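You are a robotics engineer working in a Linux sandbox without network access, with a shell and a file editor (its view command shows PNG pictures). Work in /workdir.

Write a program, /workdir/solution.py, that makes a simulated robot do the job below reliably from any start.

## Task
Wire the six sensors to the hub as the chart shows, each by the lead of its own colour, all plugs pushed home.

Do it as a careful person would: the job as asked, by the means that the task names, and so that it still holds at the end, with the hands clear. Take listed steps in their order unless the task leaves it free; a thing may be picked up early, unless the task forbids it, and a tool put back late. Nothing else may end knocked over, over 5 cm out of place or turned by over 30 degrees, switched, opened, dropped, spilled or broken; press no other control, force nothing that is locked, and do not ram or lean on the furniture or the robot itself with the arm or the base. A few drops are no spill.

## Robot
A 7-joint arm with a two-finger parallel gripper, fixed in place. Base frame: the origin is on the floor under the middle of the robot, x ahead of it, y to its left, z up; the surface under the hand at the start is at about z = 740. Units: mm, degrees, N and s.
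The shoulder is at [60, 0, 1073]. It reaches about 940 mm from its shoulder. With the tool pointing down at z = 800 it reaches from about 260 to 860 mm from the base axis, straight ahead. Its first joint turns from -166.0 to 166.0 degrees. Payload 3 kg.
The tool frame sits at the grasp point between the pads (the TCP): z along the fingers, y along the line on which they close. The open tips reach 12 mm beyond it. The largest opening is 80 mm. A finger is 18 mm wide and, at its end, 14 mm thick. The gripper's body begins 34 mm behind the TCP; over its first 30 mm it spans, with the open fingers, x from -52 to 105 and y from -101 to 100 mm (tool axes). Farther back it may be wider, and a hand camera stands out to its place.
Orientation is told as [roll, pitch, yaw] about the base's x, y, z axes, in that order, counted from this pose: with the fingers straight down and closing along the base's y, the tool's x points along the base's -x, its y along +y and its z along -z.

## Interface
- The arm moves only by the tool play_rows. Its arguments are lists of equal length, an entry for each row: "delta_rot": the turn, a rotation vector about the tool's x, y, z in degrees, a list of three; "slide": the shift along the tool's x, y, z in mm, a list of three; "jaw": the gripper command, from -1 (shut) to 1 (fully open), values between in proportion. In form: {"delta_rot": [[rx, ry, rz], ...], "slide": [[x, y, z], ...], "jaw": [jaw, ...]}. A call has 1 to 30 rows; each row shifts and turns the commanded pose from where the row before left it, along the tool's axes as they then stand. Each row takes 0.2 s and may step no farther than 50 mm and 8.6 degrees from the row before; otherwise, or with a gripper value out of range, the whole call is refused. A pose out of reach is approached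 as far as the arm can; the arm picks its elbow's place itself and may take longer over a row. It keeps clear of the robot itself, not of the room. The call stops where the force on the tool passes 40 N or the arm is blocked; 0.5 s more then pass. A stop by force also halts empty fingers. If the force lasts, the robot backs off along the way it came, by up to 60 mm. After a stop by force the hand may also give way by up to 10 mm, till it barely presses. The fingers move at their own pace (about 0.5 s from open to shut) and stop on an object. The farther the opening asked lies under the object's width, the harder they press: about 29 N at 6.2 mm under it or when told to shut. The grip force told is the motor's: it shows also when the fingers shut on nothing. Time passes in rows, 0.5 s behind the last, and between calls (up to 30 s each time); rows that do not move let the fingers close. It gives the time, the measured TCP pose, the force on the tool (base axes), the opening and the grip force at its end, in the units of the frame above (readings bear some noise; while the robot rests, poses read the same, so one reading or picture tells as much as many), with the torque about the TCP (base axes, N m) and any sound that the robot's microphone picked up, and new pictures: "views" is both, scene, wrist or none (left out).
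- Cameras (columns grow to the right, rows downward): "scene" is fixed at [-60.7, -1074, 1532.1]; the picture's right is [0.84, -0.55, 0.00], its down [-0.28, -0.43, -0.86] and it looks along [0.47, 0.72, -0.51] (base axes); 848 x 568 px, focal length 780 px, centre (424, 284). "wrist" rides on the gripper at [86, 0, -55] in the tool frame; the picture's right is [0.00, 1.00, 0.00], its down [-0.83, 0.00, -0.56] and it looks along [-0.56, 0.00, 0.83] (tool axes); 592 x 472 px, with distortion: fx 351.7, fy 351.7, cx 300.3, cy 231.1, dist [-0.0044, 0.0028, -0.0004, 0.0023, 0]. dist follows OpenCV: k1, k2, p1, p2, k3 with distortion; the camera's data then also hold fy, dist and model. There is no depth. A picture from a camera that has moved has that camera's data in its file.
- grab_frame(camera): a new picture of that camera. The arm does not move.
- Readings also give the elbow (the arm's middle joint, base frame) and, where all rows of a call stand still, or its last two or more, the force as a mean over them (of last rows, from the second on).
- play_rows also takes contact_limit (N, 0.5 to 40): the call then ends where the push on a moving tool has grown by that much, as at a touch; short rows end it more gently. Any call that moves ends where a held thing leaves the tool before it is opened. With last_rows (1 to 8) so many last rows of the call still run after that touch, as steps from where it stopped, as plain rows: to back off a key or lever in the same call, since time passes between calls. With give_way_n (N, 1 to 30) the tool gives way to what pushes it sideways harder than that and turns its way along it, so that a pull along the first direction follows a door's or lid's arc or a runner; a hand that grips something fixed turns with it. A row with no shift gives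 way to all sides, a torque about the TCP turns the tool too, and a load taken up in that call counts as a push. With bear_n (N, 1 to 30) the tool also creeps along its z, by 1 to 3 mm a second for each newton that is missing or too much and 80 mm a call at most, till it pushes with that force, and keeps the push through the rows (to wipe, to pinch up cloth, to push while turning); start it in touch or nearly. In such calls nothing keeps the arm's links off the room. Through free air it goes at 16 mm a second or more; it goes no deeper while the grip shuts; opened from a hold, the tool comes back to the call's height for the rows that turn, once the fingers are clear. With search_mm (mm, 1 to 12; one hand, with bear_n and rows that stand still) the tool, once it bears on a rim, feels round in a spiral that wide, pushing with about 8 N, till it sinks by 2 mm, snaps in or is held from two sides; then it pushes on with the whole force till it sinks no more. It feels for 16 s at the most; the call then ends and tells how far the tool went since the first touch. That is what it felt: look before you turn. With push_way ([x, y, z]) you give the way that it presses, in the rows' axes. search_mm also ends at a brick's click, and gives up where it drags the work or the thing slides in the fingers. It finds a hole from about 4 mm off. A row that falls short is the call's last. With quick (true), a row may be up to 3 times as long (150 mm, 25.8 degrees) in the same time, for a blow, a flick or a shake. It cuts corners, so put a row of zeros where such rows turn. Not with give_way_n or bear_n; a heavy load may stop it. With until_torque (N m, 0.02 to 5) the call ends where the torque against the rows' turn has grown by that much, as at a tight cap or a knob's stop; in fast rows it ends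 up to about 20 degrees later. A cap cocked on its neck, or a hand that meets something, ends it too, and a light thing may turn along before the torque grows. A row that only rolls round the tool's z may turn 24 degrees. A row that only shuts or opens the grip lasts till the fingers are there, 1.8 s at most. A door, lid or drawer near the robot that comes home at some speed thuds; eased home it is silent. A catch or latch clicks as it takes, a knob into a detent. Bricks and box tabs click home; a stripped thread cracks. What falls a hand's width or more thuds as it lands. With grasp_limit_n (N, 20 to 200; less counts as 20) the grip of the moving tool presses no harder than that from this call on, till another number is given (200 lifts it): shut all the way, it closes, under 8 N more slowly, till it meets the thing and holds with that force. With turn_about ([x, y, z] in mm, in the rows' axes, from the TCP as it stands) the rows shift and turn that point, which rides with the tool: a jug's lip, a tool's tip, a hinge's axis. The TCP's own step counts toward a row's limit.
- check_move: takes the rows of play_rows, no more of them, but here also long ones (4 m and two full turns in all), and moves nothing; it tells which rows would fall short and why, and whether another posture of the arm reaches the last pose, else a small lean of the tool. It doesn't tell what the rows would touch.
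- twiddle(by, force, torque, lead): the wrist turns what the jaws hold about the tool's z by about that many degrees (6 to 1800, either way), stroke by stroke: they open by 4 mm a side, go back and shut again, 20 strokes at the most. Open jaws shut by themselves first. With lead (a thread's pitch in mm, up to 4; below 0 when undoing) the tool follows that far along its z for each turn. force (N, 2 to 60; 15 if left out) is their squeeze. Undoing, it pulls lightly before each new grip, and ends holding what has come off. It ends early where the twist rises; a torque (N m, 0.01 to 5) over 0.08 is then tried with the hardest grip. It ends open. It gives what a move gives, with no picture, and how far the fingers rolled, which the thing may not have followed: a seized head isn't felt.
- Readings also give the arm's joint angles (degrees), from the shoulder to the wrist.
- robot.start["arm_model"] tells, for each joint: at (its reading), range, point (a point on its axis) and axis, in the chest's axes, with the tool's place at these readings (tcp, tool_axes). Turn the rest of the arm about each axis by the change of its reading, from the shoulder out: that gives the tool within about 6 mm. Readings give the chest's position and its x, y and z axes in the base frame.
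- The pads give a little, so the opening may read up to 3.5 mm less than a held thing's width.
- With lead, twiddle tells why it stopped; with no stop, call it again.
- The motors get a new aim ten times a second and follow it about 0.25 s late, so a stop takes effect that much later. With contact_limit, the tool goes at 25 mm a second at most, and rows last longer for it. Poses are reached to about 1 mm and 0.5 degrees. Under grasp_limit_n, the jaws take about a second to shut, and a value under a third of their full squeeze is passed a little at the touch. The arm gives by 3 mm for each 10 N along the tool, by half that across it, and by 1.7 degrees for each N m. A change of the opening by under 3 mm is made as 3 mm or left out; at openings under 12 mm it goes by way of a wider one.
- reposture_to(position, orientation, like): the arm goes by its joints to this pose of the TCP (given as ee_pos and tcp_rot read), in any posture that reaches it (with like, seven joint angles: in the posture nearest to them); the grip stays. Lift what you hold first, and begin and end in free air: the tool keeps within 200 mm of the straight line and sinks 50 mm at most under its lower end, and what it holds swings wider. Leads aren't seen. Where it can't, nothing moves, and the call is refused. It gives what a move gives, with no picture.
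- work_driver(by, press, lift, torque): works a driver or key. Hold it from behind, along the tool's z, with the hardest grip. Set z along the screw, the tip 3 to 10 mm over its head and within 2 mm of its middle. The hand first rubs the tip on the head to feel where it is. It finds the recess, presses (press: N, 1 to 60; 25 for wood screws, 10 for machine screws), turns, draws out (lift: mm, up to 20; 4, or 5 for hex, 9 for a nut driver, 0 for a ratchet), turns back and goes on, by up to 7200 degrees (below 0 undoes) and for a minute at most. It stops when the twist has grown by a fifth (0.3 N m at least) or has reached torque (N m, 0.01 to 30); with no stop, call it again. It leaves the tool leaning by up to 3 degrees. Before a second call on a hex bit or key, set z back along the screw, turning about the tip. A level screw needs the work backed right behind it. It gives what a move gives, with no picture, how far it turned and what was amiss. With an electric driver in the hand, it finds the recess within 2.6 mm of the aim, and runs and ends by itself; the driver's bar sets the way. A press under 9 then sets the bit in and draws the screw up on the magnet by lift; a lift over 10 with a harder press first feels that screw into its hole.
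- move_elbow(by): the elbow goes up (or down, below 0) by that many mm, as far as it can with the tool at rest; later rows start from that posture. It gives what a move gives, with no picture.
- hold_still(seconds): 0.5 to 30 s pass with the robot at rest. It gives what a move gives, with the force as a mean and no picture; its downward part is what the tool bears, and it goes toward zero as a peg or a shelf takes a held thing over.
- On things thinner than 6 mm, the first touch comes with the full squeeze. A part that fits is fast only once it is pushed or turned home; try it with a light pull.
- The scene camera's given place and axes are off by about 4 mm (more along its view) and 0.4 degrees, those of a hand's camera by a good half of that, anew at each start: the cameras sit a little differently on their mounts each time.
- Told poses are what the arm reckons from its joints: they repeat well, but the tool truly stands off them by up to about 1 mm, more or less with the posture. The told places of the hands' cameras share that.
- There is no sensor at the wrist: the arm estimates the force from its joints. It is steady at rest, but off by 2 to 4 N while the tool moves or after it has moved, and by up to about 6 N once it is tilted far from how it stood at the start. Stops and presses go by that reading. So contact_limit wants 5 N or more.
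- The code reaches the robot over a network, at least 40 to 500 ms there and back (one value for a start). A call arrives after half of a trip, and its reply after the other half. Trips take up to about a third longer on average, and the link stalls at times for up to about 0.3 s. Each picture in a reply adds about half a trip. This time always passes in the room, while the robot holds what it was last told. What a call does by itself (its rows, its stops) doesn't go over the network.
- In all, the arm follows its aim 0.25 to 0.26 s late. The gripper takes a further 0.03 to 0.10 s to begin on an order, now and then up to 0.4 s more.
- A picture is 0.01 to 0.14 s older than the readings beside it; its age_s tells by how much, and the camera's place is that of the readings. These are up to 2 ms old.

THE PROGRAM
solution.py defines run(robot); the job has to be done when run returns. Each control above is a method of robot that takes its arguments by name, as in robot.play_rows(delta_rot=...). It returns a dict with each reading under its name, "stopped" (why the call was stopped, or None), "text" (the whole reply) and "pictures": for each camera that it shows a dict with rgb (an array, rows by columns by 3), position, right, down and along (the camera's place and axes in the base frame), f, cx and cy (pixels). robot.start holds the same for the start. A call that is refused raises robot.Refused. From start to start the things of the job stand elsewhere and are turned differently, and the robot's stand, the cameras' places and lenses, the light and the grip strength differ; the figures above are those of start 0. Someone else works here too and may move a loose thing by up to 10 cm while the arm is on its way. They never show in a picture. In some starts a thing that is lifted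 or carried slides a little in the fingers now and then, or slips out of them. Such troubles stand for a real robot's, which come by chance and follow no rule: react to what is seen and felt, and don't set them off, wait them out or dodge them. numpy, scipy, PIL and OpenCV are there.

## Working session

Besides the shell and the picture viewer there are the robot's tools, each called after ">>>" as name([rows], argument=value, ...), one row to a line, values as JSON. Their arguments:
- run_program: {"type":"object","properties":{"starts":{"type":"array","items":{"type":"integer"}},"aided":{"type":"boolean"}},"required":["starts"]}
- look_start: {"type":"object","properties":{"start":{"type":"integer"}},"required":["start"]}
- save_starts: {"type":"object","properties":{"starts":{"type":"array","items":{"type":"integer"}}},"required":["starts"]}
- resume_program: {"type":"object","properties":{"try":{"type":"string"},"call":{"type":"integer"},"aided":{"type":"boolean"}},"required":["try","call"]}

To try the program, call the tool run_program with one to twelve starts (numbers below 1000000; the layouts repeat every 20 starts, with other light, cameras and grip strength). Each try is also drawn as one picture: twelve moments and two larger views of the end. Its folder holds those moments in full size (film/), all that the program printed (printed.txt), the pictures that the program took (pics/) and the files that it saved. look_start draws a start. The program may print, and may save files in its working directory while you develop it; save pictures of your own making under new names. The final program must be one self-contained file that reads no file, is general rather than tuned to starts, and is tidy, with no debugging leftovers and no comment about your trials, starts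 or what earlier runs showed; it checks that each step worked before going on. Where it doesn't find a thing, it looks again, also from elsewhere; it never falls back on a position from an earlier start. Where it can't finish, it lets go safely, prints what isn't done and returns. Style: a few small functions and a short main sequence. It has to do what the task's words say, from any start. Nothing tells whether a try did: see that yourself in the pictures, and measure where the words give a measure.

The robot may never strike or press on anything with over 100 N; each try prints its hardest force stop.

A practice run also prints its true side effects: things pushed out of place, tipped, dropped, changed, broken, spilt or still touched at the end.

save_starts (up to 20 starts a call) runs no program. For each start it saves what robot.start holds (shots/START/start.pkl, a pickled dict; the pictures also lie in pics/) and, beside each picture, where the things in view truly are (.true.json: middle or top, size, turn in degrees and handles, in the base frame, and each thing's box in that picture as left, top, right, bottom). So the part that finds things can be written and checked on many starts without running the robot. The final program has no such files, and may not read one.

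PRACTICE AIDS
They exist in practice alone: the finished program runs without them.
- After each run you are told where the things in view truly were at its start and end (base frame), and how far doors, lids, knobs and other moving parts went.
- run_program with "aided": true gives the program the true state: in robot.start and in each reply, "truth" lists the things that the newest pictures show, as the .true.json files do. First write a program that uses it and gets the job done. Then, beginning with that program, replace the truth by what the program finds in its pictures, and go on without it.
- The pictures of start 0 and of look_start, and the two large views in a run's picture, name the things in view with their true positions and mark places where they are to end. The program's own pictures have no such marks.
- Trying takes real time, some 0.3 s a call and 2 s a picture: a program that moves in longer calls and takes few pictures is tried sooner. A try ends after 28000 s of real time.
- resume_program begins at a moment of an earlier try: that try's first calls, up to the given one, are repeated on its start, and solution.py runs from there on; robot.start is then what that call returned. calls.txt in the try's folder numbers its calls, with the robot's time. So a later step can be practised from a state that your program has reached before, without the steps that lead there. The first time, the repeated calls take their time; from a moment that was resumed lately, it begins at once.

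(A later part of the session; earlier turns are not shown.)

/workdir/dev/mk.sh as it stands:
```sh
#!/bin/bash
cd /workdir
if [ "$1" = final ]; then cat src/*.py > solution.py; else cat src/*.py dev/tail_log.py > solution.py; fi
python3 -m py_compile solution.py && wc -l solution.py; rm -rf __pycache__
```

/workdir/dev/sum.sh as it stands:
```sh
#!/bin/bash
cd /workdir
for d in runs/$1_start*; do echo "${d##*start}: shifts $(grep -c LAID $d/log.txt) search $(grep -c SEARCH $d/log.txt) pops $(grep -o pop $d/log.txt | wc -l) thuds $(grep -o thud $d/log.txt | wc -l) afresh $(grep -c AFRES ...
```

>>> run_program(starts=[101,102,104,105,106,108,109,110,111,113,116,117])

```text
start 101: the program ran to its end; ended at 808 s after 277 calls; force stops 0; side effects: none; picture: runs/020_start101/film.png
truly, at the start (base frame, mm): blue lead middle [238.0, 359.0, 745.0]; blue plug middle [350.0, 417.0, 748.0], turned -76.0 degrees; blue plug middle [369.0, 355.0, 747.0], turned -74.0 degrees; green lead middle [268.0, 445.0, 743.0]; green plug middle [303.0, 568.0, 747.0], turned -30.0 degrees; green plug middle [358.0, 537.0, 747.0], turned -32.0 degrees; red lead middle [387.0, 307.0, 744.0]; red plug middle [451.0, 421.0, 747.0], turned -42.0 degrees; red plug middle [495.0, 372.0, 747.0], turned -45.0 degrees; yellow lead middle [754.0, -17.0, 743.0]; yellow plug middle [749.0, 111.0, 747.0], turned -12.0 degrees; yellow plug middle [811.0, 98.0, 747.0], turned -12.0 degrees; white lead middle [444.0, 254.0, 745.0]; white plug middle [549.0, 329.0, 747.0], turned -65.0 degrees; white plug middle [571.0, 268.0, 747.0], turned -70.0 degrees; orange lead middle [576.0, 122.0, 743.0]
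truly, at the end (base frame, mm): blue lead middle [377.0, 413.0, 762.0]; blue plug middle [349.0, 582.0, 781.0], turned -45.0 degrees; blue plug middle [546.0, 386.0, 782.0], turned -45.0 degrees; green lead middle [431.0, 356.0, 767.0]; green plug middle [406.0, 526.0, 782.0], turned -44.0 degrees; red lead middle [405.0, 356.0, 759.0]; red plug middle [462.0, 469.0, 782.0], turned -45.0 degrees; red plug middle [519.0, 413.0, 782.0], turned -45.0 degrees; wiring chart middle [780.0, 515.0, 873.0], turned -46.0 degrees
All six sensors are wired.

start 102: the program ran to its end; ended at 644 s after 251 calls; force stops 0; side effects: none; picture: runs/020_start102/film.png
truly, at the start (base frame, mm): blue lead middle [315.0, 393.0, 743.0]; blue plug middle [403.0, 486.0, 747.0], turned -58.0 degrees; blue plug middle [437.0, 432.0, 747.0], turned -58.0 degrees; green lead middle [346.0, 511.0, 743.0]; green plug middle [442.0, 595.0, 747.0], turned -63.0 degrees; green plug middle [471.0, 538.0, 747.0], turned -63.0 degrees; red lead middle [543.0, 325.0, 743.0]; red plug middle [586.0, 446.0, 747.0], turned -34.0 degrees; red plug middle [639.0, 410.0, 747.0], turned -34.0 degrees; yellow lead middle [804.0, 23.0, 743.0]; yellow plug middle [843.0, 145.0, 747.0], turned -32.0 degrees; yellow plug middle [898.0, 110.0, 747.0], turned -32.0 degrees; white lead middle [620.0, 212.0, 744.0]; white plug middle [667.0, 332.0, 747.0], turned -35.0 degrees; white plug middle [718.0, 294.0, 747.0], turned -38.0 degrees; orange lead middle [664.0, 165.0, 744.0]
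truly, at the end (base frame, mm): blue lead middle [449.0, 481.0, 766.0]; blue plug middle [420.0, 653.0, 782.0], turned -45.0 degrees; blue plug middle [616.0, 457.0, 782.0], turned -45.0 degrees; green lead middle [501.0, 428.0, 767.0]; green plug middle [476.0, 597.0, 782.0], turned -45.0 degrees; green plug middle [670.0, 403.0, 782.0], turned -45.0 degrees; red lead middle [475.0, 427.0, 759.0]; red plug middle [533.0, 540.0, 782.0], turned -45.0 degrees; red plug middle [590.0, 483.0, 782.0], turned -45.0 degrees; yellow lead middle [661.0, 252.0, 771.0]; yellow plug middle [724.0, 349.0, 782.0], turned -46.0 degrees; yellow plug middle [780.0, 293.0, 782.0], turned -45.0 degrees; white lead middle [681.0, 272.0, 760.0]; white plug middle [643.0, 430.0, 782.0], turned -45.0 degrees; white plug middle [836.0, 236.0, 781.0], turned -47.0 degrees; orange lead middle [735.0, 220.0, 766.0]
All six sensors are wired.

start 104: the program ran to its end; ended at 617 s after 234 calls; force stops 0; side effects: none; picture: runs/020_start104/film.png
truly, at the start (base frame, mm): blue lead middle [309.0, 348.0, 743.0]; blue plug middle [399.0, 439.0, 747.0], turned -59.0 degrees; blue plug middle [432.0, 384.0, 747.0], turned -59.0 degrees; green lead middle [230.0, 476.0, 743.0]; green plug middle [339.0, 543.0, 747.0], turned -73.0 degrees; green plug middle [358.0, 482.0, 747.0], turned -73.0 degrees; red lead middle [482.0, 219.0, 743.0]; red plug middle [513.0, 343.0, 747.0], turned -28.0 degrees; red plug middle [569.0, 313.0, 747.0], turned -28.0 degrees; yellow lead middle [614.0, -99.0, 742.0]; yellow plug middle [685.0, 8.0, 748.0], turned -48.0 degrees; yellow plug middle [727.0, -40.0, 747.0], turned -48.0 degrees; white lead middle [577.0, 81.0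, 743.0]; white plug middle [590.0, 209.0, 747.0], turned -20.0 degrees; white plug middle [650.0, 187.0, 747.0], turned -20.0 degrees; orange lead middle [703.0, 24.0, 743.0]
truly, at the end (base frame, mm): blue lead middle [412.0, 377.0, 766.0]; blue plug middle [384.0, 547.0, 782.0], turned -45.0 degrees; blue plug middle [581.0, 351.0, 782.0], turned -45.0 degrees; green lead middle [491.0, 346.0, 775.0]; green plug middle [441.0, 490.0, 782.0], turned -44.0 degrees; red lead middle [437.0, 324.0, 759.0]; red plug middle [498.0, 434.0, 782.0], turned -45.0 degrees; red plug middle [554.0, 377.0, 782.0], turned -45.0 degrees; yellow plug middle [745.0, 187.0, 782.0], turned -45.0 degrees; white lead middle [634.0, 156.0, 758.0]; white plug middle [802.0, 130.0, 782.0], turned -45.0 degrees; orange lead middle [690.0, 100.0, 761.0]; orange plug middle [858.0, 73.0, 782.0], turned -45.0 degrees; wiring chart middle [746.0, 548.0, 873.0], turned -46.0 degrees
All six sensors are wired.

start 105: the program ran to its end; ended at 808 s after 295 calls; force stops 0; side effects: none; picture: runs/020_start105/film.png
truly, at the start (base frame, mm): blue lead middle [282.0, 434.0, 745.0]; blue plug middle [392.0, 499.0, 747.0], turned -74.0 degrees; blue plug middle [409.0, 438.0, 747.0], turned -74.0 degrees; green lead middle [310.0, 514.0, 743.0]; green plug middle [380.0, 596.0, 747.0], turned -31.0 degrees; green plug middle [434.0, 563.0, 747.0], turned -31.0 degrees; red lead middle [374.0, 431.0, 743.0]; red plug middle [480.0, 503.0, 747.0], turned -70.0 degrees; red plug middle [502.0, 443.0, 747.0], turned -70.0 degrees; yellow lead middle [674.0, 102.0, 743.0]; yellow plug middle [767.0, 190.0, 747.0], turned -61.0 degrees; yellow plug middle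 [798.0, 134.0, 747.0], turned -61.0 degrees; white lead middle [493.0, 377.0, 743.0]; white plug middle [572.0, 485.0, 747.0], turned -74.0 degrees; white plug middle [590.0, 423.0, 747.0], turned -74.0 degrees; orange lead middle [620.0, 226.0, 743.0]
truly, at the end (base frame, mm): blue lead middle [412.0, 518.0, 770.0]; blue plug middle [581.0, 492.0, 782.0], turned 136.0 degrees; blue plug middle [385.0, 688.0, 782.0], turned 135.0 degrees; green lead middle [460.0, 472.0, 767.0]; green plug middle [441.0, 632.0, 782.0], turned -45.0 degrees; green plug middle [635.0, 438.0, 782.0], turned -46.0 degrees; red lead middle [446.0, 456.0, 760.0]; red plug middle [498.0, 575.0, 782.0], turned -45.0 degrees; red plug middle [554.0, 519.0, 782.0], turned -45.0 degrees; yellow lead middle [626.0, 275.0, 761.0]; yellow plug middle [689.0, 384.0, 782.0], turned -45.0 degrees; yellow plug middle [745.0, 328.0, 782.0], turned -45.0 degrees; white lead middle [645.0, 291.0, 767.0]; white plug middle [608.0, 465.0, 782.0], turned -45.0 degrees; white plug middle [802.0, 271.0, 782.0], turned -45.0 degrees; orange lead middle [689.0, 243.0, 761.0]
All six sensors are wired.

start 106: the program ran to its end; ended at 760 s after 278 calls; force stops 0; side effects: none; picture: runs/020_start106/film.png
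truly, at the start (base frame, mm): blue lead middle [257.0, 280.0, 744.0]; blue plug middle [328.0, 388.0, 747.0], turned -45.0 degrees; blue plug middle [370.0, 338.0, 747.0], turned -48.0 degrees; green lead middle [269.0, 362.0, 746.0]; green plug middle [337.0, 469.0, 748.0], turned -44.0 degrees; green plug middle [385.0, 424.0, 748.0], turned -48.0 degrees; red lead middle [337.0, 399.0, 743.0]; red plug middle [450.0, 459.0, 747.0], turned -77.0 degrees; red plug middle [466.0, 397.0, 747.0], turned -76.0 degrees; yellow lead middle [666.0, -69.0, 743.0]; yellow plug middle [723.0, 45.0, 747.0], turned -41.0 degrees; yellow plug middle [771.0, 3.0, 747.0], turned -41.0 degrees; white lead middle [469.0, 135.0, 743.0]; white plug middle [498.0, 260.0, 747.0], turned -27.0 degrees; white plug middle [555.0, 230.0, 747.0], turned -27.0 degrees; orange lead middle [625.0, 101.0, 743.0]
truly, at the end (base frame, mm): blue lead middle [375.0, 415.0, 764.0]; blue plug middle [349.0, 583.0, 782.0], turned -45.0 degrees; blue plug middle [546.0, 386.0, 782.0], turned -45.0 degrees; green lead middle [436.0, 355.0, 766.0]; green plug middle [406.0, 526.0, 782.0], turned -44.0 degrees; green plug middle [599.0, 332.0, 782.0], turned -45.0 degrees; red lead middle [394.0, 392.0, 760.0]; red plug middle [462.0, 469.0, 782.0], turned -44.0 degrees; red plug middle [519.0, 413.0, 782.0], turned -45.0 degrees; yellow lead middle [583.0, 200.0, 767.0]; yellow plug middle [653.0, 278.0, 782.0], turned -45.0 degrees; yellow plug middle [710.0, 222.0, 782.0], turned -45.0 degrees; white lead middle [598.0, 192.0, 761.0]; white plug middle [573.0, 359.0, 782.0], turned -45.0 degrees; white plug middle [766.0, 165.0, 782.0], turned -45.0 degrees; orange lead middle [654.0, 137.0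, 762.0]
Trying again: the blue plug was not caught squarely.
All six sensors are wired.

start 108: the program ran to its end; ended at 784 s after 276 calls; force stops 0; side effects: none; picture: runs/020_start108/film.png
truly, at the start (base frame, mm): blue lead middle [365.0, 425.0, 745.0]; blue plug middle [408.0, 545.0, 747.0], turned -32.0 degrees; blue plug middle [461.0, 511.0, 747.0], turned -38.0 degrees; green lead middle [203.0, 360.0, 741.0]; green plug middle [267.0, 472.0, 747.0], turned -45.0 degrees; green plug middle [313.0, 427.0, 747.0], turned -45.0 degrees; red lead middle [404.0, 356.0, 744.0]; red plug middle [507.0, 431.0, 747.0], turned -67.0 degrees; red plug middle [532.0, 372.0, 747.0], turned -69.0 degrees; yellow lead middle [681.0, 18.0, 743.0]; yellow plug middle [722.0, 139.0, 747.0], turned -33.0 degrees; yellow plug middle [776.0, 104.0, 747.0], turned -33.0 degrees; white lead middle [481.0, 241.0, 743.0]; white plug middle [568.0, 335.0, 747.0], turned -57.0 degrees; white plug middle [603.0, 281.0, 747.0], turned -57.0 degrees; orange lead middle [531.0, 149.0, 743.0]
truly, at the end (base frame, mm): blue lead middle [376.0, 484.0, 766.0]; blue plug middle [349.0, 653.0, 782.0], turned -45.0 degrees; blue plug middle [546.0, 457.0, 782.0], turned -45.0 degrees; green lead middle [430.0, 428.0, 766.0]; green plug middle [406.0, 597.0, 782.0], turned -45.0 degrees; red lead middle [398.0, 434.0, 758.0]; red plug middle [462.0, 540.0, 781.0], turned -45.0 degrees; red plug middle [519.0, 483.0, 782.0], turned -45.0 degrees; yellow lead middle [595.0, 246.0, 770.0]; yellow plug middle [653.0, 349.0, 782.0], turned -43.0 degrees; yellow plug middle [710.0, 293.0, 782.0], turned -45.0 degrees; white lead middle [598.0, 262.0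, 761.0]; white plug middle [766.0, 236.0, 782.0], turned -45.0 degrees; orange lead middle [654.0, 207.0, 764.0]; orange plug middle [823.0, 179.0, 782.0], turned -45.0 degrees; wiring chart middle [768.0, 549.0, 873.0], turned -57.0 degrees
All six sensors are wired.

start 109: the program ran to its end; ended at 683 s after 261 calls; force stops 0; side effects: none; picture: runs/020_start109/film.png
truly, at the start (base frame, mm): blue lead middle [301.0, 323.0, 744.0]; blue plug middle [328.0, 448.0, 747.0], turned -27.0 degrees; blue plug middle [385.0, 418.0, 747.0], turned -28.0 degrees; green lead middle [230.0, 507.0, 743.0]; green plug middle [285.0, 623.0, 747.0], turned -40.0 degrees; green plug middle [334.0, 582.0, 747.0], turned -40.0 degrees; red lead middle [381.0, 314.0, 744.0]; red plug middle [453.0, 410.0, 747.0], turned -55.0 degrees; red plug middle [503.0, 369.0, 747.0], turned -52.0 degrees; yellow lead middle [620.0, 38.0, 743.0]; yellow plug middle [691.0, 144.0, 747.0], turned -48.0 degrees; yellow plug middle [734.0, 98.0, 747.0], turned -48.0 degrees; white lead middle [468.0, 218.0, 743.0]; white plug middle [544.0, 322.0, 747.0], turned -51.0 degrees; white plug middle [584.0, 272.0, 747.0], turned -51.0 degrees; orange lead middle [525.0, 21.0, 744.0]
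truly, at the end (base frame, mm): blue lead middle [351.0, 443.0, 764.0]; blue plug middle [314.0, 618.0, 782.0], turned -45.0 degrees; blue plug middle [510.0, 421.0, 782.0], turned -45.0 degrees; green lead middle [389.0, 399.0, 766.0]; green plug middle [370.0, 561.0, 782.0], turned -45.0 degrees; green plug middle [564.0, 368.0, 782.0], turned -46.0 degrees; red lead middle [372.0, 387.0, 760.0]; red plug middle [427.0, 505.0, 782.0], turned -45.0 degrees; red plug middle [483.0, 448.0, 781.0], turned -45.0 degrees; white plug middle [537.0, 394.0, 782.0], turned -45.0 degrees
All six sensors are wired.

start 110: the program ran to its end; ended at 1036 s after 382 calls; force stops 0; side effects: none; picture: runs/020_start110/film.png
truly, at the start (base frame, mm): blue lead middle [344.0, 289.0, 743.0]; blue plug middle [414.0, 396.0, 747.0], turned -48.0 degrees; blue plug middle [457.0, 348.0, 747.0], turned -48.0 degrees; green lead middle [271.0, 481.0, 743.0]; green plug middle [382.0, 544.0, 747.0], turned -75.0 degrees; green plug middle [399.0, 483.0, 747.0], turned -75.0 degrees; red lead middle [439.0, 164.0, 744.0]; red plug middle [488.0, 283.0, 747.0], turned -38.0 degrees; red plug middle [540.0, 242.0, 747.0], turned -39.0 degrees; yellow lead middle [752.0, -78.0, 743.0]; yellow plug middle [788.0, 45.0, 747.0], turned -31.0 degrees; yellow plug middle [843.0, 12.0, 747.0], turned -31.0 degrees; white lead middle [522.0, 206.0, 743.0]; white plug middle [612.0, 302.0, 747.0], turned -58.0 degrees; white plug middle [641.0, 244.0, 747.0], turned -54.0 degrees; orange lead middle [606.0, 26.0, 743.0]
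truly, at the end (base frame, mm): blue lead middle [418.0, 373.0, 762.0]; blue plug middle [385.0, 546.0, 782.0], turned -41.0 degrees; blue plug middle [581.0, 351.0, 782.0], turned -46.0 degrees; green lead middle [462.0, 364.0, 778.0]; green plug middle [441.0, 491.0, 782.0], turned -45.0 degrees; green plug middle [635.0, 297.0, 782.0], turned -46.0 degrees; red lead middle [444.0, 317.0, 758.0]; red plug middle [498.0, 434.0, 782.0], turned -45.0 degrees; red plug middle [553.0, 378.0, 781.0], turned -47.0 degrees; yellow lead middle [622.0, 155.0, 766.0]; yellow plug middle [689.0, 243.0, 782.0], turned -45.0 degrees; yellow plug middle [745.0, 187.0, 782.0], turned -45.0 degrees; white lead middle [633.0, 156.0, 761.0]; white plug middle [608.0, 324.0, 781.0], turned -45.0 degrees; white plug middle [801.0, 130.0, 782.0], turned -46.0 degrees; orange lead middle [691.0, 102.0, 761.0]
All six sensors are wired.

start 111: the program ran to its end; ended at 645 s after 246 calls; force stops 0; side effects: none; picture: runs/020_start111/film.png
truly, at the start (base frame, mm): blue lead middle [420.0, 341.0, 743.0]; blue plug middle [516.0, 425.0, 747.0], turned -63.0 degrees; blue plug middle [545.0, 368.0, 747.0], turned -63.0 degrees; green lead middle [226.0, 399.0, 743.0]; green plug middle [332.0, 471.0, 747.0], turned -70.0 degrees; green plug middle [354.0, 411.0, 747.0], turned -70.0 degrees; red lead middle [509.0, 262.0, 743.0]; red plug middle [612.0, 337.0, 747.0], turned -69.0 degrees; red plug middle [636.0, 277.0, 747.0], turned -69.0 degrees; yellow lead middle [651.0, -68.0, 742.0]; yellow plug middle [704.0, 47.0, 747.0], turned -39.0 degrees; yellow plug middle [755.0, 8.0, 748.0], turned -40.0 degrees; white lead middle [571.0, 140.0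, 743.0]; white plug middle [677.0, 212.0, 747.0], turned -70.0 degrees; white plug middle [699.0, 151.0, 747.0], turned -70.0 degrees; orange lead middle [768.0, 11.0, 743.0]
truly, at the end (base frame, mm): blue lead middle [483.0, 378.0, 762.0]; blue plug middle [455.0, 547.0, 782.0], turned -45.0 degrees; blue plug middle [652.0, 351.0, 782.0], turned -45.0 degrees; green lead middle [536.0, 322.0, 767.0]; green plug middle [512.0, 491.0, 782.0], turned -45.0 degrees; green plug middle [706.0, 297.0, 782.0], turned -45.0 degrees; red lead middle [510.0, 321.0, 759.0]; red plug middle [568.0, 434.0, 781.0], turned -45.0 degrees; red plug middle [625.0, 377.0, 782.0], turned -45.0 degrees; yellow lead middle [712.0, 120.0, 760.0]; yellow plug middle [759.0, 243.0, 782.0], turned -45.0 degrees; yellow plug middle [816.0, 186.0, 782.0], turned -45.0 degrees; white lead middle [704.0, 156.0, 762.0]; white plug middle [679.0, 324.0, 782.0], turned -45.0 degrees; white plug middle [872.0, 130.0, 782.0], turned -45.0 degrees; orange lead middle [761.0, 101.0, 762.0]
All six sensors are wired.

start 113: the program ran to its end; ended at 727 s after 279 calls; force stops 0; side effects: none; picture: runs/020_start113/film.png
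truly, at the start (base frame, mm): blue lead middle [343.0, 435.0, 743.0]; blue plug middle [448.0, 508.0, 747.0], turned -70.0 degrees; blue plug middle [470.0, 447.0, 747.0], turned -70.0 degrees; green lead middle [209.0, 523.0, 743.0]; green plug middle [310.0, 603.0, 747.0], turned -66.0 degrees; green plug middle [336.0, 544.0, 747.0], turned -66.0 degrees; red lead middle [563.0, 284.0, 744.0]; red plug middle [549.0, 409.0, 747.0], turned -5.0 degrees; red plug middle [612.0, 404.0, 747.0], turned -10.0 degrees; yellow lead middle [708.0, 11.0, 743.0]; yellow plug middle [744.0, 133.0, 747.0], turned -31.0 degrees; yellow plug middle [799.0, 101.0, 747.0], turned -31.0 degrees; white lead middle [560.0, 225.0, 743.0]; white plug middle [637.0, 336.0, 748.0], turned -49.0 degrees; white plug middle [663.0, 285.0, 747.0], turned -43.0 degrees; orange lead middle [663.0, 187.0, 743.0]
truly, at the end (base frame, mm): blue lead middle [447.0, 484.0, 761.0]; blue plug middle [420.0, 653.0, 781.0], turned -45.0 degrees; blue plug middle [616.0, 457.0, 782.0], turned -45.0 degrees; green lead middle [535.0, 448.0, 774.0]; green plug middle [477.0, 596.0, 782.0], turned -43.0 degrees; red lead middle [548.0, 413.0, 763.0]; red plug middle [533.0, 540.0, 782.0], turned -44.0 degrees; red plug middle [589.0, 483.0, 781.0], turned -45.0 degrees; yellow lead middle [684.0, 227.0, 763.0]; white lead middle [664.0, 274.0, 758.0]; white plug middle [643.0, 430.0, 782.0], turned -45.0 degrees; orange lead middle [723.0, 215.0, 766.0]; orange plug middle [893.0, 180.0, 782.0], turned -46.0 degrees; wiring chart middle [786.0, 633.0, 873.0], turned -47.0 degrees
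Trying again: the white plug sits askew in the fingers.
All six sensors are wired.

start 116: the program ran to its end; ended at 1192 s after 359 calls; force stops 0; side effects: none; picture: runs/020_start116/film.png
truly, at the start (base frame, mm): blue lead middle [414.0, 364.0, 743.0]; blue plug middle [512.0, 446.0, 747.0], turned -64.0 degrees; blue plug middle [540.0, 388.0, 747.0], turned -64.0 degrees; green lead middle [332.0, 413.0, 745.0]; green plug middle [373.0, 521.0, 748.0], turned 167.0 degrees; green plug middle [428.0, 495.0, 747.0], turned 128.0 degrees; red lead middle [516.0, 293.0, 743.0]; red plug middle [609.0, 381.0, 747.0], turned -61.0 degrees; red plug middle [640.0, 325.0, 747.0], turned -61.0 degrees; yellow lead middle [657.0, -76.0, 742.0]; yellow plug middle [702.0, 43.0, 747.0], turned -35.0 degrees; yellow plug middle [755.0, 6.0, 747.0], turned -35.0 degrees; white lead middle [590.0, 138.0, 743.0]; white plug middle [679.0, 231.0, 747.0], turned -58.0 degrees; white plug middle [713.0, 177.0, 747.0], turned -58.0 degrees; orange lead middle [724.0, 86.0, 743.0]
truly, at the end (base frame, mm): blue lead middle [483.0, 379.0, 760.0]; blue plug middle [455.0, 547.0, 782.0], turned -45.0 degrees; blue plug middle [651.0, 351.0, 782.0], turned -46.0 degrees; green lead middle [556.0, 334.0, 771.0]; green plug middle [705.0, 297.0, 782.0], turned 133.0 degrees; green plug middle [512.0, 490.0, 782.0], turned 136.0 degrees; red lead middle [512.0, 325.0, 770.0]; red plug middle [568.0, 434.0, 782.0], turned 136.0 degrees; red plug middle [625.0, 377.0, 782.0], turned -45.0 degrees; yellow lead middle [697.0, 134.0, 762.0]; yellow plug middle [759.0, 243.0, 782.0], turned -45.0 degrees; yellow plug middle [816.0, 186.0, 782.0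], turned -45.0 degrees; white lead middle [704.0, 157.0, 761.0]; white plug middle [679.0, 324.0, 782.0], turned -45.0 degrees; white plug middle [872.0, 130.0, 782.0], turned -45.0 degrees; orange lead middle [760.0, 101.0, 762.0]
All six sensors are wired.

start 117: the program ran to its end; ended at 1465 s after 502 calls; force stops 0; side effects: none; picture: runs/020_start117/film.png
truly, at the start (base frame, mm): blue lead middle [397.0, 326.0, 743.0]; blue plug middle [439.0, 447.0, 747.0], turned -34.0 degrees; blue plug middle [492.0, 411.0, 747.0], turned -34.0 degrees; green lead middle [174.0, 393.0, 743.0]; green plug middle [295.0, 436.0, 747.0], turned -85.0 degrees; green plug middle [301.0, 372.0, 747.0], turned -85.0 degrees; red lead middle [458.0, 144.0, 748.0]; red plug middle [503.0, 267.0, 748.0], turned -27.0 degrees; red plug middle [543.0, 232.0, 749.0], turned -34.0 degrees; yellow lead middle [588.0, -90.0, 741.0]; yellow plug middle [629.0, 31.0, 747.0], turned -34.0 degrees; yellow plug middle [682.0, -4.0, 747.0], turned -34.0 degrees; white lead middle [518.0, 220.0, 744.0]; white plug middle [588.0, 330.0, 747.0], turned -46.0 degrees; white plug middle [628.0, 281.0, 747.0], turned -50.0 degrees; orange lead middle [534.0, 151.0, 744.0]
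truly, at the end (base frame, mm): blue lead middle [413.0, 377.0, 762.0]; blue plug middle [385.0, 547.0, 782.0], turned -44.0 degrees; blue plug middle [581.0, 351.0, 782.0], turned -45.0 degrees; green lead middle [467.0, 322.0, 762.0]; green plug middle [441.0, 490.0, 782.0], turned -45.0 degrees; green plug middle [635.0, 297.0, 782.0], turned -45.0 degrees; red lead middle [440.0, 416.0, 768.0]; red plug middle [498.0, 434.0, 782.0], turned -45.0 degrees; red plug middle [554.0, 378.0, 782.0], turned -46.0 degrees; yellow lead middle [633.0, 126.0, 761.0]; yellow plug middle [689.0, 243.0, 782.0], turned -45.0 degrees; yellow plug middle [745.0, 186.0, 782.0], turned -45.0 degrees; white lead middle [637.0, 151.0, 767.0]; white plug middle [608.0, 324.0, 782.0], turned -45.0 degrees; white plug middle [802.0, 130.0, 782.0], turned -45.0 degrees; orange lead middle [689.0, 102.0, 761.0]
Trying again: the red plug was not caught squarely.
Trying again: the white plug was not caught squarely.
Trying again: the arm fell short.
Trying again: the red plug did not click home.
All six sensors are wired.
```

```bash
cd /workdir && dev/sum.sh 020; cat dev/lg.sh; ls runs/020_start117 runs/020_start117/film; grep -n '>>' runs/020_start117/log.txt
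```

```text
101: shifts 3 search 1 pops 0 thuds 0 afresh 0 regrip 0 untw 0 | -1.5 -1.3 -1.4 -1.4 -1.8 -1.4 -1.3 -1.1 -1.8 -1.9 -1.5 -1.4
102: shifts 1 search 2 pops 0 thuds 0 afresh 0 regrip 0 untw 0 | -0.1 0.5 -0.1 -0.5 -0.7 -0.6 -0.4 -0.3 -0.6 -0.3 -0.1 -0.2
104: shifts 0 search 1 pops 0 thuds 0 afresh 0 regrip 0 untw 0 | -0.7 -0.6 -1.0 -1.0 -0.5 -0.5 -0.0 -1.0 -1.1 -1.0 -1.1 -0.9
105: shifts 4 search 3 pops 0 thuds 0 afresh 0 regrip 0 untw 0 | -0.0 -0.5 -0.5 -0.4 0.0 -0.3 -0.8 -0.5 -0.3 -0.2 -0.2 -0.3
106: shifts 2 search 0 pops 0 thuds 0 afresh 0 regrip 0 untw 0 | -0.5 -0.4 -0.5 -0.7 -0.5 -0.4 -0.6 -0.6 -0.4 -0.4 -0.3 -0.4
108: shifts 3 search 1 pops 0 thuds 0 afresh 0 regrip 0 untw 0 | -1.2 -1.2 -1.2 -1.4 -1.0 -0.9 -0.7 -0.6 -1.0 -0.6 -1.2 -1.2
109: shifts 2 search 0 pops 0 thuds 0 afresh 0 regrip 0 untw 0 | -0.7 -0.4 -0.4 -0.5 -0.6 -0.5 -0.7 -0.4 -0.0 -0.7 -1.2 -1.3
110: shifts 7 search 2 pops 1 thuds 0 afresh 0 regrip 2 untw 0 | 0.0 0.2 -0.3 0.1 -0.3 -0.3 -0.1 -0.3 0.0 -0.3 -0.2 0.2
111: shifts 1 search 0 pops 0 thuds 0 afresh 0 regrip 0 untw 0 | -1.4 -1.4 -0.7 -0.8 -0.6 -0.6 -1.0 -0.6 -1.3 -0.7 -1.1 -1.1
113: shifts 2 search 2 pops 0 thuds 0 afresh 0 regrip 1 untw 0 | 0.0 0.0 -0.1 -0.2 -0.1 -0.2 0.2 0.2 0.3 -0.1 0.0 0.5
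116: shifts 7 search 0 pops 1 thuds 0 afresh 1 regrip 1 untw 0 | -0.7 -1.1 -0.9 -0.9 -1.2 -1.0 -0.7 -0.5 -1.0 -0.8 -0.7 -0.9
117: shifts 7 search 1 pops 3 thuds 0 afresh 3 regrip 3 untw 1 | 0.0 -0.1 -0.3 -0.5 -0.3 -0.4 -0.4 -0.4 -0.4 -0.4 -0.3 -0.3
#!/bin/bash
# compact log: drops surveys and uneventful moves
d=$(ls -d /workdir/runs/*_start$1 2>/dev/null | tail -1); [[ $1 == *_* ]] && d=/workdir/runs/$1
grep -v "SURVEY\|dict_keys\|  took" $d/log.txt | awk '!(/play goal/ && / w 2[0-9.]+   elb/)' | sed -E 's/ dt[0-9.]+//; s/ +/ /g; s/\[ /[/g; s/ \]/]/g; s/\. / /g; s/play goal //; s/ t[0-9]+\]/]/; s/F changed by as much as was asked;?/LIM/; s/Trying again: //' | cut -c1-${2:-170}
runs/020_start117:
calls.txt
film
film.png
log.txt
pics
printed.txt
solution.py
views.pkl

runs/020_start117/film:
00_0s.png
01_50s.png
02_87s.png
03_147s.png
04_206s.png
05_338s.png
06_479s.png
07_702s.png
08_824s.png
09_1020s.png
10_1199s.png
11_1465s.png
55:[106 t314] >> Trying again: the red plug was not caught squarely.
100:[188 t562] >> Trying again: the white plug was not caught squarely.
131:[246 t761] >> Trying again: the arm fell short.
164:[296 t897] >> Trying again: the red plug did not click home.
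271:[499 t1462] >> All six sensors are wired.
```

View /workdir/runs/020_start117/film.png

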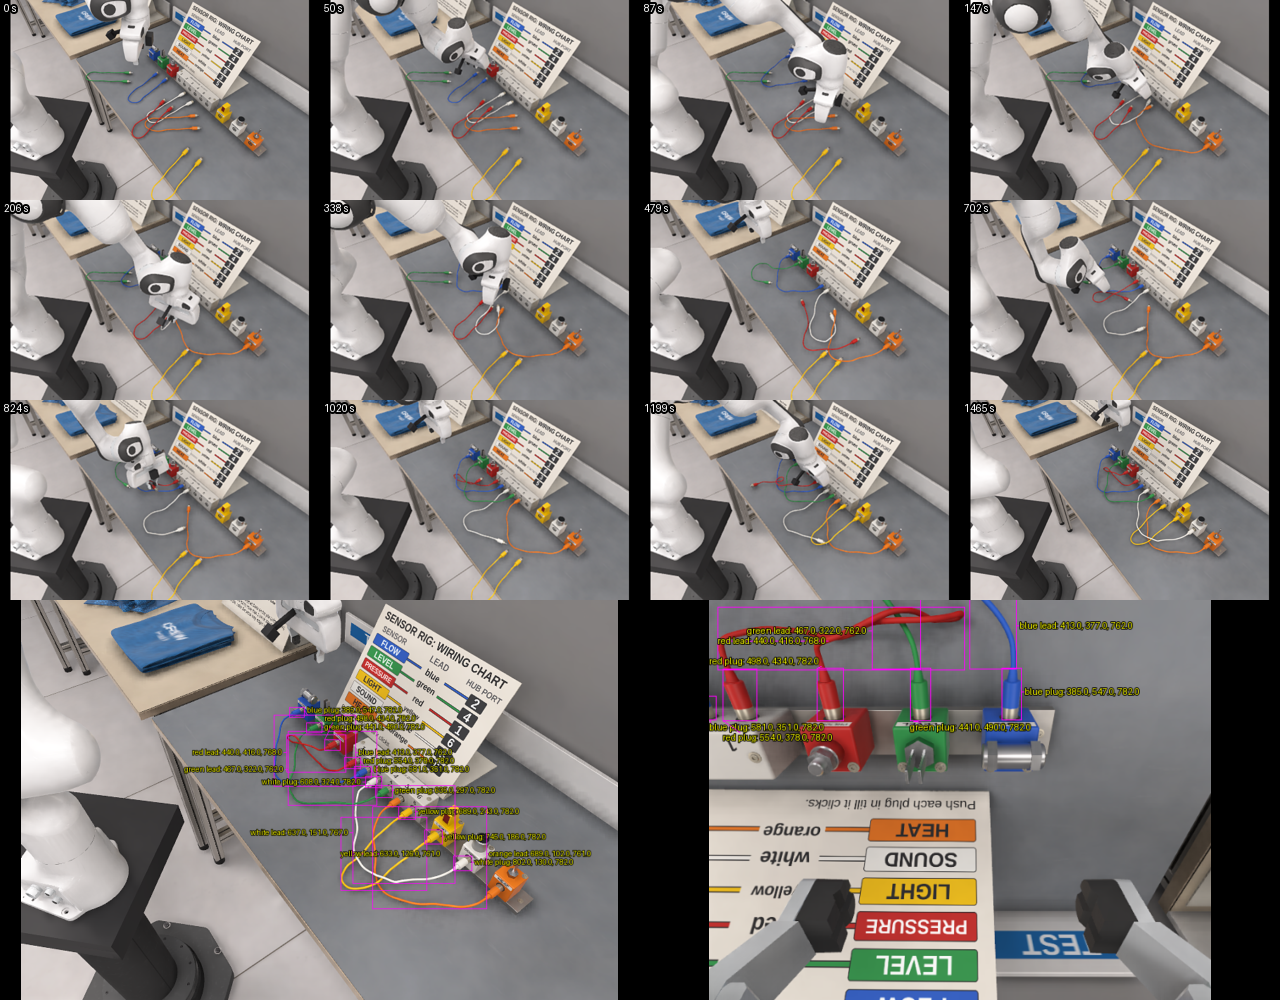

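```bash
cd /workdir && dev/lg.sh 117 150 | sed -n '85,150p'
```

```text
[217] HOME white 19.0
[223] SEATS v117 o-335:-0.6 w19:-0.6 b57:-0.6 r95:-0.3 g255:-0.6 b335:-0.4
[226] JOB red[-102.9 52.6 7.4] h-68.0 p-0.1 q0.96 -> 175
[229] site v121 red[-102.9 52.6 7.8] h-68.5 p-1.1 q0.95 34 6329 72
[229] grip cost38.1 [-180.4 170.6 15.8 5.7 20 0.] 34 False [8 0.8 2.]
[231] [-180.4 170.6 15.8 5.7 20 0.] off [-0.1 0.5 0.5 -0.2 -0.1 0.1] F [2 -2.1 -0.5] w 34.0 elb 1301 
[233] spot [-66.5 157.7] -50
[237] LAID red [-94.7 298.6 118.2 -49.9 20.1 -0.1]
[240] JOB red[-139.4 111.7 7.4] h-86.9 p-0.0 q0.94 -> 175
[243] site v128 red[-140.1 112.4 8.5] h-86.7 p-1.6 q0.61 31 6295 63
[243] grip cost23.1 [-140.9 194.1 14.3 -89.5 6 0.] 16 False [0 0 2.]
[244] [-141 200.8 78 -89.5 6 0.] off [-1.6 -5.7 29.1 11.5 -0.7 -0.2] F [0.6 -2 0.1] w 16.2 elb 1326 SHORT [163.8, -30.1, -119.1, 135.8, -53.2, 40.3, 1
[246] >> the arm fell short.
[247] [-14 315 120 0 0 0.] off [-32.2 -59.4 4.7 -37.3 2.2 -0.1] F [0.8 -2.4 -1.3] w 79.9 elb 1061 SHORT [163.7, -92.6, -88.7, 113.2, -94.1, 92.2, 89.0
[248] [-46.2 255.6 124.7 -37.3 2.2 -0.1] off [-0.1 0.6 -0.1 -0.1 0.1 -0.1] F [0.6 -2.1 -0.6] w 79.9 elb 1062 [163.8, -92.4, -88.9, 113.3, -94.1, 92.2,
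[250] UNTWIST [55.1, -25.5, 1.3, 149.5, 0.7, 56.2, 10.8]
[256] SEATS v137 o-335:-0.6 w19:-0.6 b57:-0.6 r95:-0.8 g255:-0.5 b335:-0.4
[259] JOB red[-139.8 112.5 7.4] h-87.3 p-0.0 q0.96 -> 175
[262] site v141 red[-140.2 112.5 8.3] h-86.6 p-2.1 q0.95 33 5471 54
[262] grip cost17.9 [-143.5 116.4 15.9 -86.6 21.9 0.] 28 True [1.5 -26 2.]
[268] held v145 red[-46.5 174.8 46.4] h0.1 p-2.2 q0.44 exp d [-0 0.6 -4.2] h0.1 p-0.0 w 13.5
[270] [-36.8 175.6 46 0 26.3 0.] off [-1.2 -0.1 -0.7 0 -0.4 0.1] F [-11.7 -1.8 2.5] w 13.5 elb 1282 
[271] [-26.3 175.6 46 0 26.3 0.] off [-6.6 0.3 -5.4 -0 -1 0.] F [-26 -1.2 -3.] w 13.8 elb 1277 
[272] [-31.3 175.6 46 0 26.3 0.] off [-1.6 0.3 -5.5 0.1 -0.8 0.] F [-12.5 -1.9 -5.] w 13.8 elb 1277 
[273] [-31.3 175.6 46 0 26.3 0.] off [0.4 -2.8 -11.6 3.8 3.4 -0.6] F [-9 7.7 2.3] w 13.8 elb 1264 
[273] SEARCH [-2.8 -6.9] -10.1
[274] [-13.4 172.8 39.1 0 26.3 0.] off [-3.7 1.9 -7.2 -0 -0.9 -0.2] F [-17.7 9.2 -10.5] w 14.3 elb 1266 
[275] [-17.4 172.8 39.1 0 26.3 0.] off [-0.2 1.8 -6.8 -0 -0.6 -0.2] F [-9.1 9.5 -12.5] w 14.3 elb 1266 
[276] [-36.8 172.8 39.1 0 26.3 0.] off [4.1 -4.8 0.7 -0.9 0.2 0.] F [3 -1.5 1.3] w 14.3 elb 1275 
[277] held v146 red[-46.1 172 33.1] h-0.1 p3.4 q0.73 exp d [-0 0 1.5] h-0.1 p0.2 w 14.3
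[280] [-11.7 175.6 47.8 -0 23.1 0.] off [-6 -0.3 -1.8 0.2 -0.5 -0.1] F [-16.2 -0.9 -1.6] w 14.3 elb 1278 
[281] [-8.4 175.6 47.8 -0 23.1 0.] off [-6.9 -0.4 -2.8 0.1 -0.7 -0.1] F [-18.3 -2 -3.3] w 14.3 elb 1276 
[282] [-8 175.6 47.8 -0 23.1 0.] off [-7.4 -0.3 -2.8 0.1 -0.7 -0.1] F [-18.2 -2 -3.3] w 14.3 elb 1276 
[285] held v147 red[-46.4 175.1 41.5] h-0.3 p-4.9 q0.56 exp d [0 -0 1.1] h-0.3 p-0.1 w 14.3
[288] [-12.2 175.6 48.5 -0 27.9 0.] off [-2.4 -0.4 -0.9 -0.2 -0.1 -0.1] F [-6.9 -2.7 1.1] w 14.3 elb 1273 
[289] [-8 175.6 48.5 -0 27.9 0.] off [-6 -0.5 -1.3 -0.2 -0.2 -0.1] F [-18 -2.8 2.6] w 14.3 elb 1272 
[290] [-8 175.6 48.5 -0 27.9 0.] off [-6 -0.5 -1.3 -0.2 -0.2 -0.1] F [-17.8 -2.8 2.5] w 14.3 elb 1272 
[292] [-37.1 175.6 48.5 -0 27.9 0.] off [0.6 -0.4 -0.2 -0.1 0.2 -0.1] F [6 -3.9 1.8] w 14.3 elb 1280 
[292] spot [-80 185.6] 0
[293] [-98 185.6 78 -0 24 0.] off [0.2 -0.6 -0.8 -0 0.3 0.] F [3.2 -3 -0.2] w 14.3 elb 1325 
[294] [-88 185.6 19.8 -0 24 0.] off [9.6 -0.7 15.3 -0 0.3 0.] F [3.5 -3.6 2.9] w 14.3 row 12: LIM t elb 1289 
[296] LAID red [-69.9 184.9 117.9 -0 24.2 0.]
[296] >> the red plug did not click home.
[302] SEATS v153 o-335:-0.6 w19:-0.5 b57:-0.5 r95:-0.3 g255:-0.8 b335:-0.6
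[305] JOB orange[-57.7 -47.5 7.4] h43.8 p-0.0 q0.98 -> -57
[308] site v157 orange[-58 -47.3 7.8] h43.0 p-2.1 q0.98 32 4262 63
[308] grip cost2.5 [-67 -51.1 15.5 33 16.9 0.] 31 True [0 0 2.]
[310] [-67 -51.1 15.5 33 16.9 0.] off [-0.1 0.5 0.6 -0 0.1 -0.1] F [1.3 -2.3 0.4] w 31.6 elb 1204 
[314] held v161 orange[-46.6 -58.1 42.] h-0.2 p1.5 q1.13 exp d [0 0.6 -0.4] h-0.2 p-0.1 w 13.8
[317] [-18.5 -56.4 50.2 -0 17.6 0.] off [-7.9 -0.1 0.6 -0.1 -0.7 -0.] F [-26.8 1.6 5.8] w 13.8 snap elb 1239 
[320] HOME orange -57
[323] JOB green[-212.6 242.7 7.4] h-78.8 p0.0 q0.98 -> -19
[326] site v165 green[-212.8 242.8 7.9] h-78.1 p-0.8 q0.94 34 7163 81
[326] grip cost5.1 [-214.2 249.2 15.6 -78.1 18.2 0.] 28 True [-7.9 37.2 2.]
[332] held v169 green[-46.2 -19.6 41.1] h0.1 p0.6 q1.08 exp d [-0 0.6 0.5] h0.1 p0.0 w 13.8
[335] [-15.5 -18.4 51.1 0 18.4 0.] off [-5.8 0.2 0.2 0.1 -0.7 0.] F [-20.6 -1.3 5.5] w 13.8 snap elb 1267 
[338] HOME green -19
[341] JOB yellow[-195.6 -264.6 7.4] h7.5 p0.0 q0.96 -> -175
[344] site v173 yellow[-195.7 -264.8 7.9] h7.6 p-1.6 q0.99 30 4917 99
[344] grip cost0.5 [-202 -265.6 15.5 7.6 17.4 0.] 28 True [0 0 2.]
[350] held v177 yellow[-46.2 -176.2 41.8] h-0.1 p1.7 q0.92 exp d [0 0.6 -0.2] h-0.1 p0.1 w 13.8
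[352] [-27.1 -174.4 49.8 -0 17.6 0.] off [-1.5 0.1 0.4 -0 -0.2 0.] F [-6.1 0.1 4.2] w 13.8 elb 1219 
[353] [-14.2 -174.4 49.8 -0 17.6 0.] off [-7.6 -0.1 0.7 0 -0.6 0.1] F [-23.3 3.5 7.4] w 13.8 snap elb 1215 
[356] HOME yellow -175
[359] JOB yellow[-223.3 -192.4 7.4] h56.7 p-0.0 q0.98 -> -95
[362] site v181 yellow[-223.2 -192.5 7.9] h56.1 p-0.1 q0.99 34 4430 90
```

```bash
cd /workdir && dev/lg.sh 110 190 | tail -32; echo; dev/lg.sh 113 190 | grep -B6 -A10 askew
```

```text
[311] JOB orange[-96.2 -212.1 7.4] h-18.6 p-0.0 q0.81 -> -335
[314] site v150 orange[-96.6 -212.4 7.5] h-20.7 p0.1 q0.75 31 5232 99
[314] grip cost23.3 [-208.8 -144.8 14.3 11.8 6 0.] 34 False [0 0 2.]
[316] [-208.8 -144.8 14.3 11.8 6 0.] off [0.3 -0.1 0.1 0.3 0 0.1] F [-2.1 -1 1.2] w 33.9 elb 1263 
[318] spot [-140.7 -181.8] -35
[322] LAID orange [-168.3 -100.1 117.9 -34.8 6 -0.1]
[325] JOB orange[-148.6 -188 7.4] h-37.2 p-0.0 q0.98 -> -335
[328] site v157 orange[-148.4 -187.8 7.7] h-35.7 p-0.9 q0.97 31 5243 108
[328] grip cost21.1 [-195.8 -151.6 14.5 -39.3 -8 0.] 16 False [-10.1 -12.4 18.]
[330] [-195.8 -151.6 14.5 -39.3 -8 0.] off [0.6 -0.7 0.7 -0.1 0.1 0.] F [-1.6 2.8 -0.3] w 15.7 elb 1214 
[332] spot [-200 -219.5] 0
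[336] LAID orange [-155.4 -219.6 118.1 0 -8.1 0.]
[339] JOB orange[-196.7 -226.8 7.4] h-7.1 p-0.0 q0.96 -> -335
[342] site v164 orange[-196.2 -226.9 7.3] h-5.9 p-1.0 q0.98 34 5780 99
[342] grip cost0.3 [-202.8 -226.2 15.6 -5.9 18 0.] 28 True [0 0 2.]
[345] [-202.7 -226.3 15.8 -5.8 18 -0.] off [0.1 -0.2 0.7 0 0.2 0.3] F [-2 -2.4 3.] w 13.6 elb 1231 [-133.7, -50.0, 136.1, 116.6, 87.6, 38.3, -99.5]
[346] [-223 -224.1 78 -5.9 18 0.] off [0 1 -0.5 0 -0.1 -0.2] F [-3.4 0.6 1.] w 13.6 elb 1276 [-127.7, -41.5, 128.5, 123.6, 80.7, 39.2, -96.8]
[348] held v168 orange[-46.8 -333.6 42.6] h-0.1 p1.3 q0.93 exp d [0 -1.2 -0.7] h-0.1 p0.2 w 13.6
[350] [-27.9 -336.2 50.5 0 18 0.] off [-1.6 -0 0.2 0.2 0.1 -0.1] F [-6.7 2.8 4.2] w 13.6 elb 1114 
[351] [-14.9 -336.2 50.5 0 18 0.] off [-7.4 -0.2 0.4 0.3 -0.4 0.2] F [-24.7 10.2 5.8] w 13.6 snap elb 1106 
[354] HOME orange -335
[360] SEATS v174 o-335:-0.3 w-255:-0.1 y-175:-0.3 y-95:0.1 o-57:-0.3 g-19:-0.4 w19:0.9 b57:-0.0 r95:0.0 r175:-0.3 g255:1.0 b335:-0.1
[363] [-22.2 19 45.9 0 18.9 0.] off [-0.4 -0.9 0.5 -0.1 0.1 -0.3] F [-3.2 0.1 2.2] w 13.9 elb 1206 [-97.4, -56.5, 127.4, 112.2, 88.8, 38.0, -71.1]
[363] SEATED-GRIP white 19.0
[364] [-13.9 19 45.8 -0 19 0.] off [-7.7 -1.3 0.5 -0 -0.4 -0.2] F [-27.4 2.7 7.7] w 13.6 elb 1204 [-97.5, -56.9, 127.2, 111.7, 88.0, 38.5, -70.3]
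[365] [-21.9 19 45.8 -0 19 0.] off [0.2 -1.2 0.3 -0.2 0 -0.3] F [-2.9 -2.3 4.] w 13.6 elb 1205 [-97.4, -56.7, 127.3, 112.0, 88.9, 38.0, -70.9]
[370] [-22.3 255.1 46 0 19 0.1] off [-0.3 -1.3 0.5 -0.1 0.1 0.2] F [-4.8 -2.3 2.4] w 13.6 elb 1209 [-72.6, -55.6, 128.4, 115.5, 85.7, 30.2, -46.5]
[370] SEATED-GRIP green 255.0
[371] [-13.9 255 45.8 -0 19 0.] off [-7.1 -1.3 0.9 -0.1 -0.2 -0.1] F [-26.4 -2.8 9.1] w 13.6 elb 1207 [-72.5, -56.1, 128.1, 115.0, 84.7, 30.5, -45.4]
[372] [-21.3 255 45.8 -0 19 0.] off [0.2 -1.3 0.7 -0.3 0.2 -0.2] F [-4.9 -2.9 5.] w 13.6 elb 1207 [-72.4, -56.1, 128.2, 115.2, 85.4, 30.0, -45.9]
[380] SEATS v180 o-335:0.0 w-255:0.2 y-175:-0.3 y-95:0.1 o-57:-0.3 g-19:-0.3 w19:-0.1 b57:-0.3 r95:0.0 r175:-0.3 g255:-0.2 b335:0.2
[380] >> All six sensors are wired.

[91] [-59.6 19 83 0 18.9 0.] off [-0 2.3 -1.4 0.1 -0.1 0.3] F [-0.1 5.5 -5.1] w 13.5 elb 1272 
[92] held v49 white[-46.1 19.4 45.5] h0.2 p26.8 q0.36 exp d [0 0.3 -2.8] h0.2 p0.1 w 13.5
[92] spot [-80 9.2] 0
[93] [-92.5 9.2 78 0 19 0.] off [22.7 9.1 -1 0.4 -0.2 -0.2] F [1.5 3.9 -3.2] w 13.5 row 10: LIM t elb 1275 
[94] [-46.8 18.5 19.3 0.3 18.8 -0.1] off [-0.8 -1.8 2.5 -0.1 0.3 0.1] F [0.4 1.8 0.3] w 13.5 row 13: LIM t elb 1227 
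[96] LAID white [-70 16.6 118 -0 19.1 0.]
[96] >> the white plug sits askew in the fingers.
[102] SEATS v55 o-335:0.2 r95:2.3 r175:-0.3 b335:0.4
[105] SEATED-GRIP red 95.0
[106] [-13.9 95 45.8 -0 19 0.] off [-7.4 0.4 0.2 0 -0.6 0.] F [-22.1 2.5 2.5] w 14.0 elb 1232 
[112] JOB white[-63.1 -13.3 7.4] h-27.5 p0.0 q0.96 -> 19
[115] site v59 white[-64 -13.1 8.7] h-28.9 p-1.4 q0.97 31 3725 72
[115] grip cost7.5 [-70.9 -12.8 15.6 -28.9 17.6 0.] 28 True [0 0 2.]
[121] held v63 white[-46.2 18.3 41.9] h0.1 p1.1 q0.92 exp d [-0 0.3 -0.1] h0.1 p0.0 w 13.8
[124] [-15.5 19.3 49.5 0 18 0.] off [-6.3 0.2 0.5 0 -0.7 0.1] F [-22.8 2.7 5.9] w 13.8 snap elb 1229 
[127] HOME white 19
[130] JOB blue[-126.3 151.5 7.4] h-42.9 p0.2 q0.94 -> 57
```

```bash
cd /workdir && cp -r src v/src_020 && dev/mk.sh final && md5sum solution.py && grep -n "open(\|truth\|pickle\|import time\|imwrite\|print(" solution.py; grep -n "#" solution.py | cut -c1-140
```

```text
1288 solution.py
576fd721a06107c219c1669e3091c818  solution.py
1146:            print(f"While laying down the {colour} plug: {setback}.")
1271:            print(f"Trying again: {setback}.")
1282:        print("All six sensors are wired.")
1284:        print(f"The wiring is not finished: {setback}.")
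1286:            print(f"The {wiring[y]} lead is not plugged into {'the hub' if y in PORT_Y.values() else 'its sensor'}.")
19:# The rig and the leads (mm). Lengths along a plug count from its middle toward its pin.
27:# What a plug looks like: (mm along it, mm to its side, mm toward the eye, weight for its colour being there).
32:# The chart: the width of a number's box in row spacings, and each digit as one pen stroke (x, y, x, y, ...).
42:# For each colour: its hues, its least saturation, and the mix of R, G and B that brings it out.
48:# The robot (mm, degrees).
63:# ---------------------------------------------------------------- geometry and motion
240:# ---------------------------------------------------------------- pictures
331:# ---------------------------------------------------------------- the rig and the chart
489:# ---------------------------------------------------------------- plugs and cables
771:# ---------------------------------------------------------------- choosing a grip
900:# ---------------------------------------------------------------- choosing the order
976:# ---------------------------------------------------------------- handling
1150:# ---------------------------------------------------------------- the job
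```

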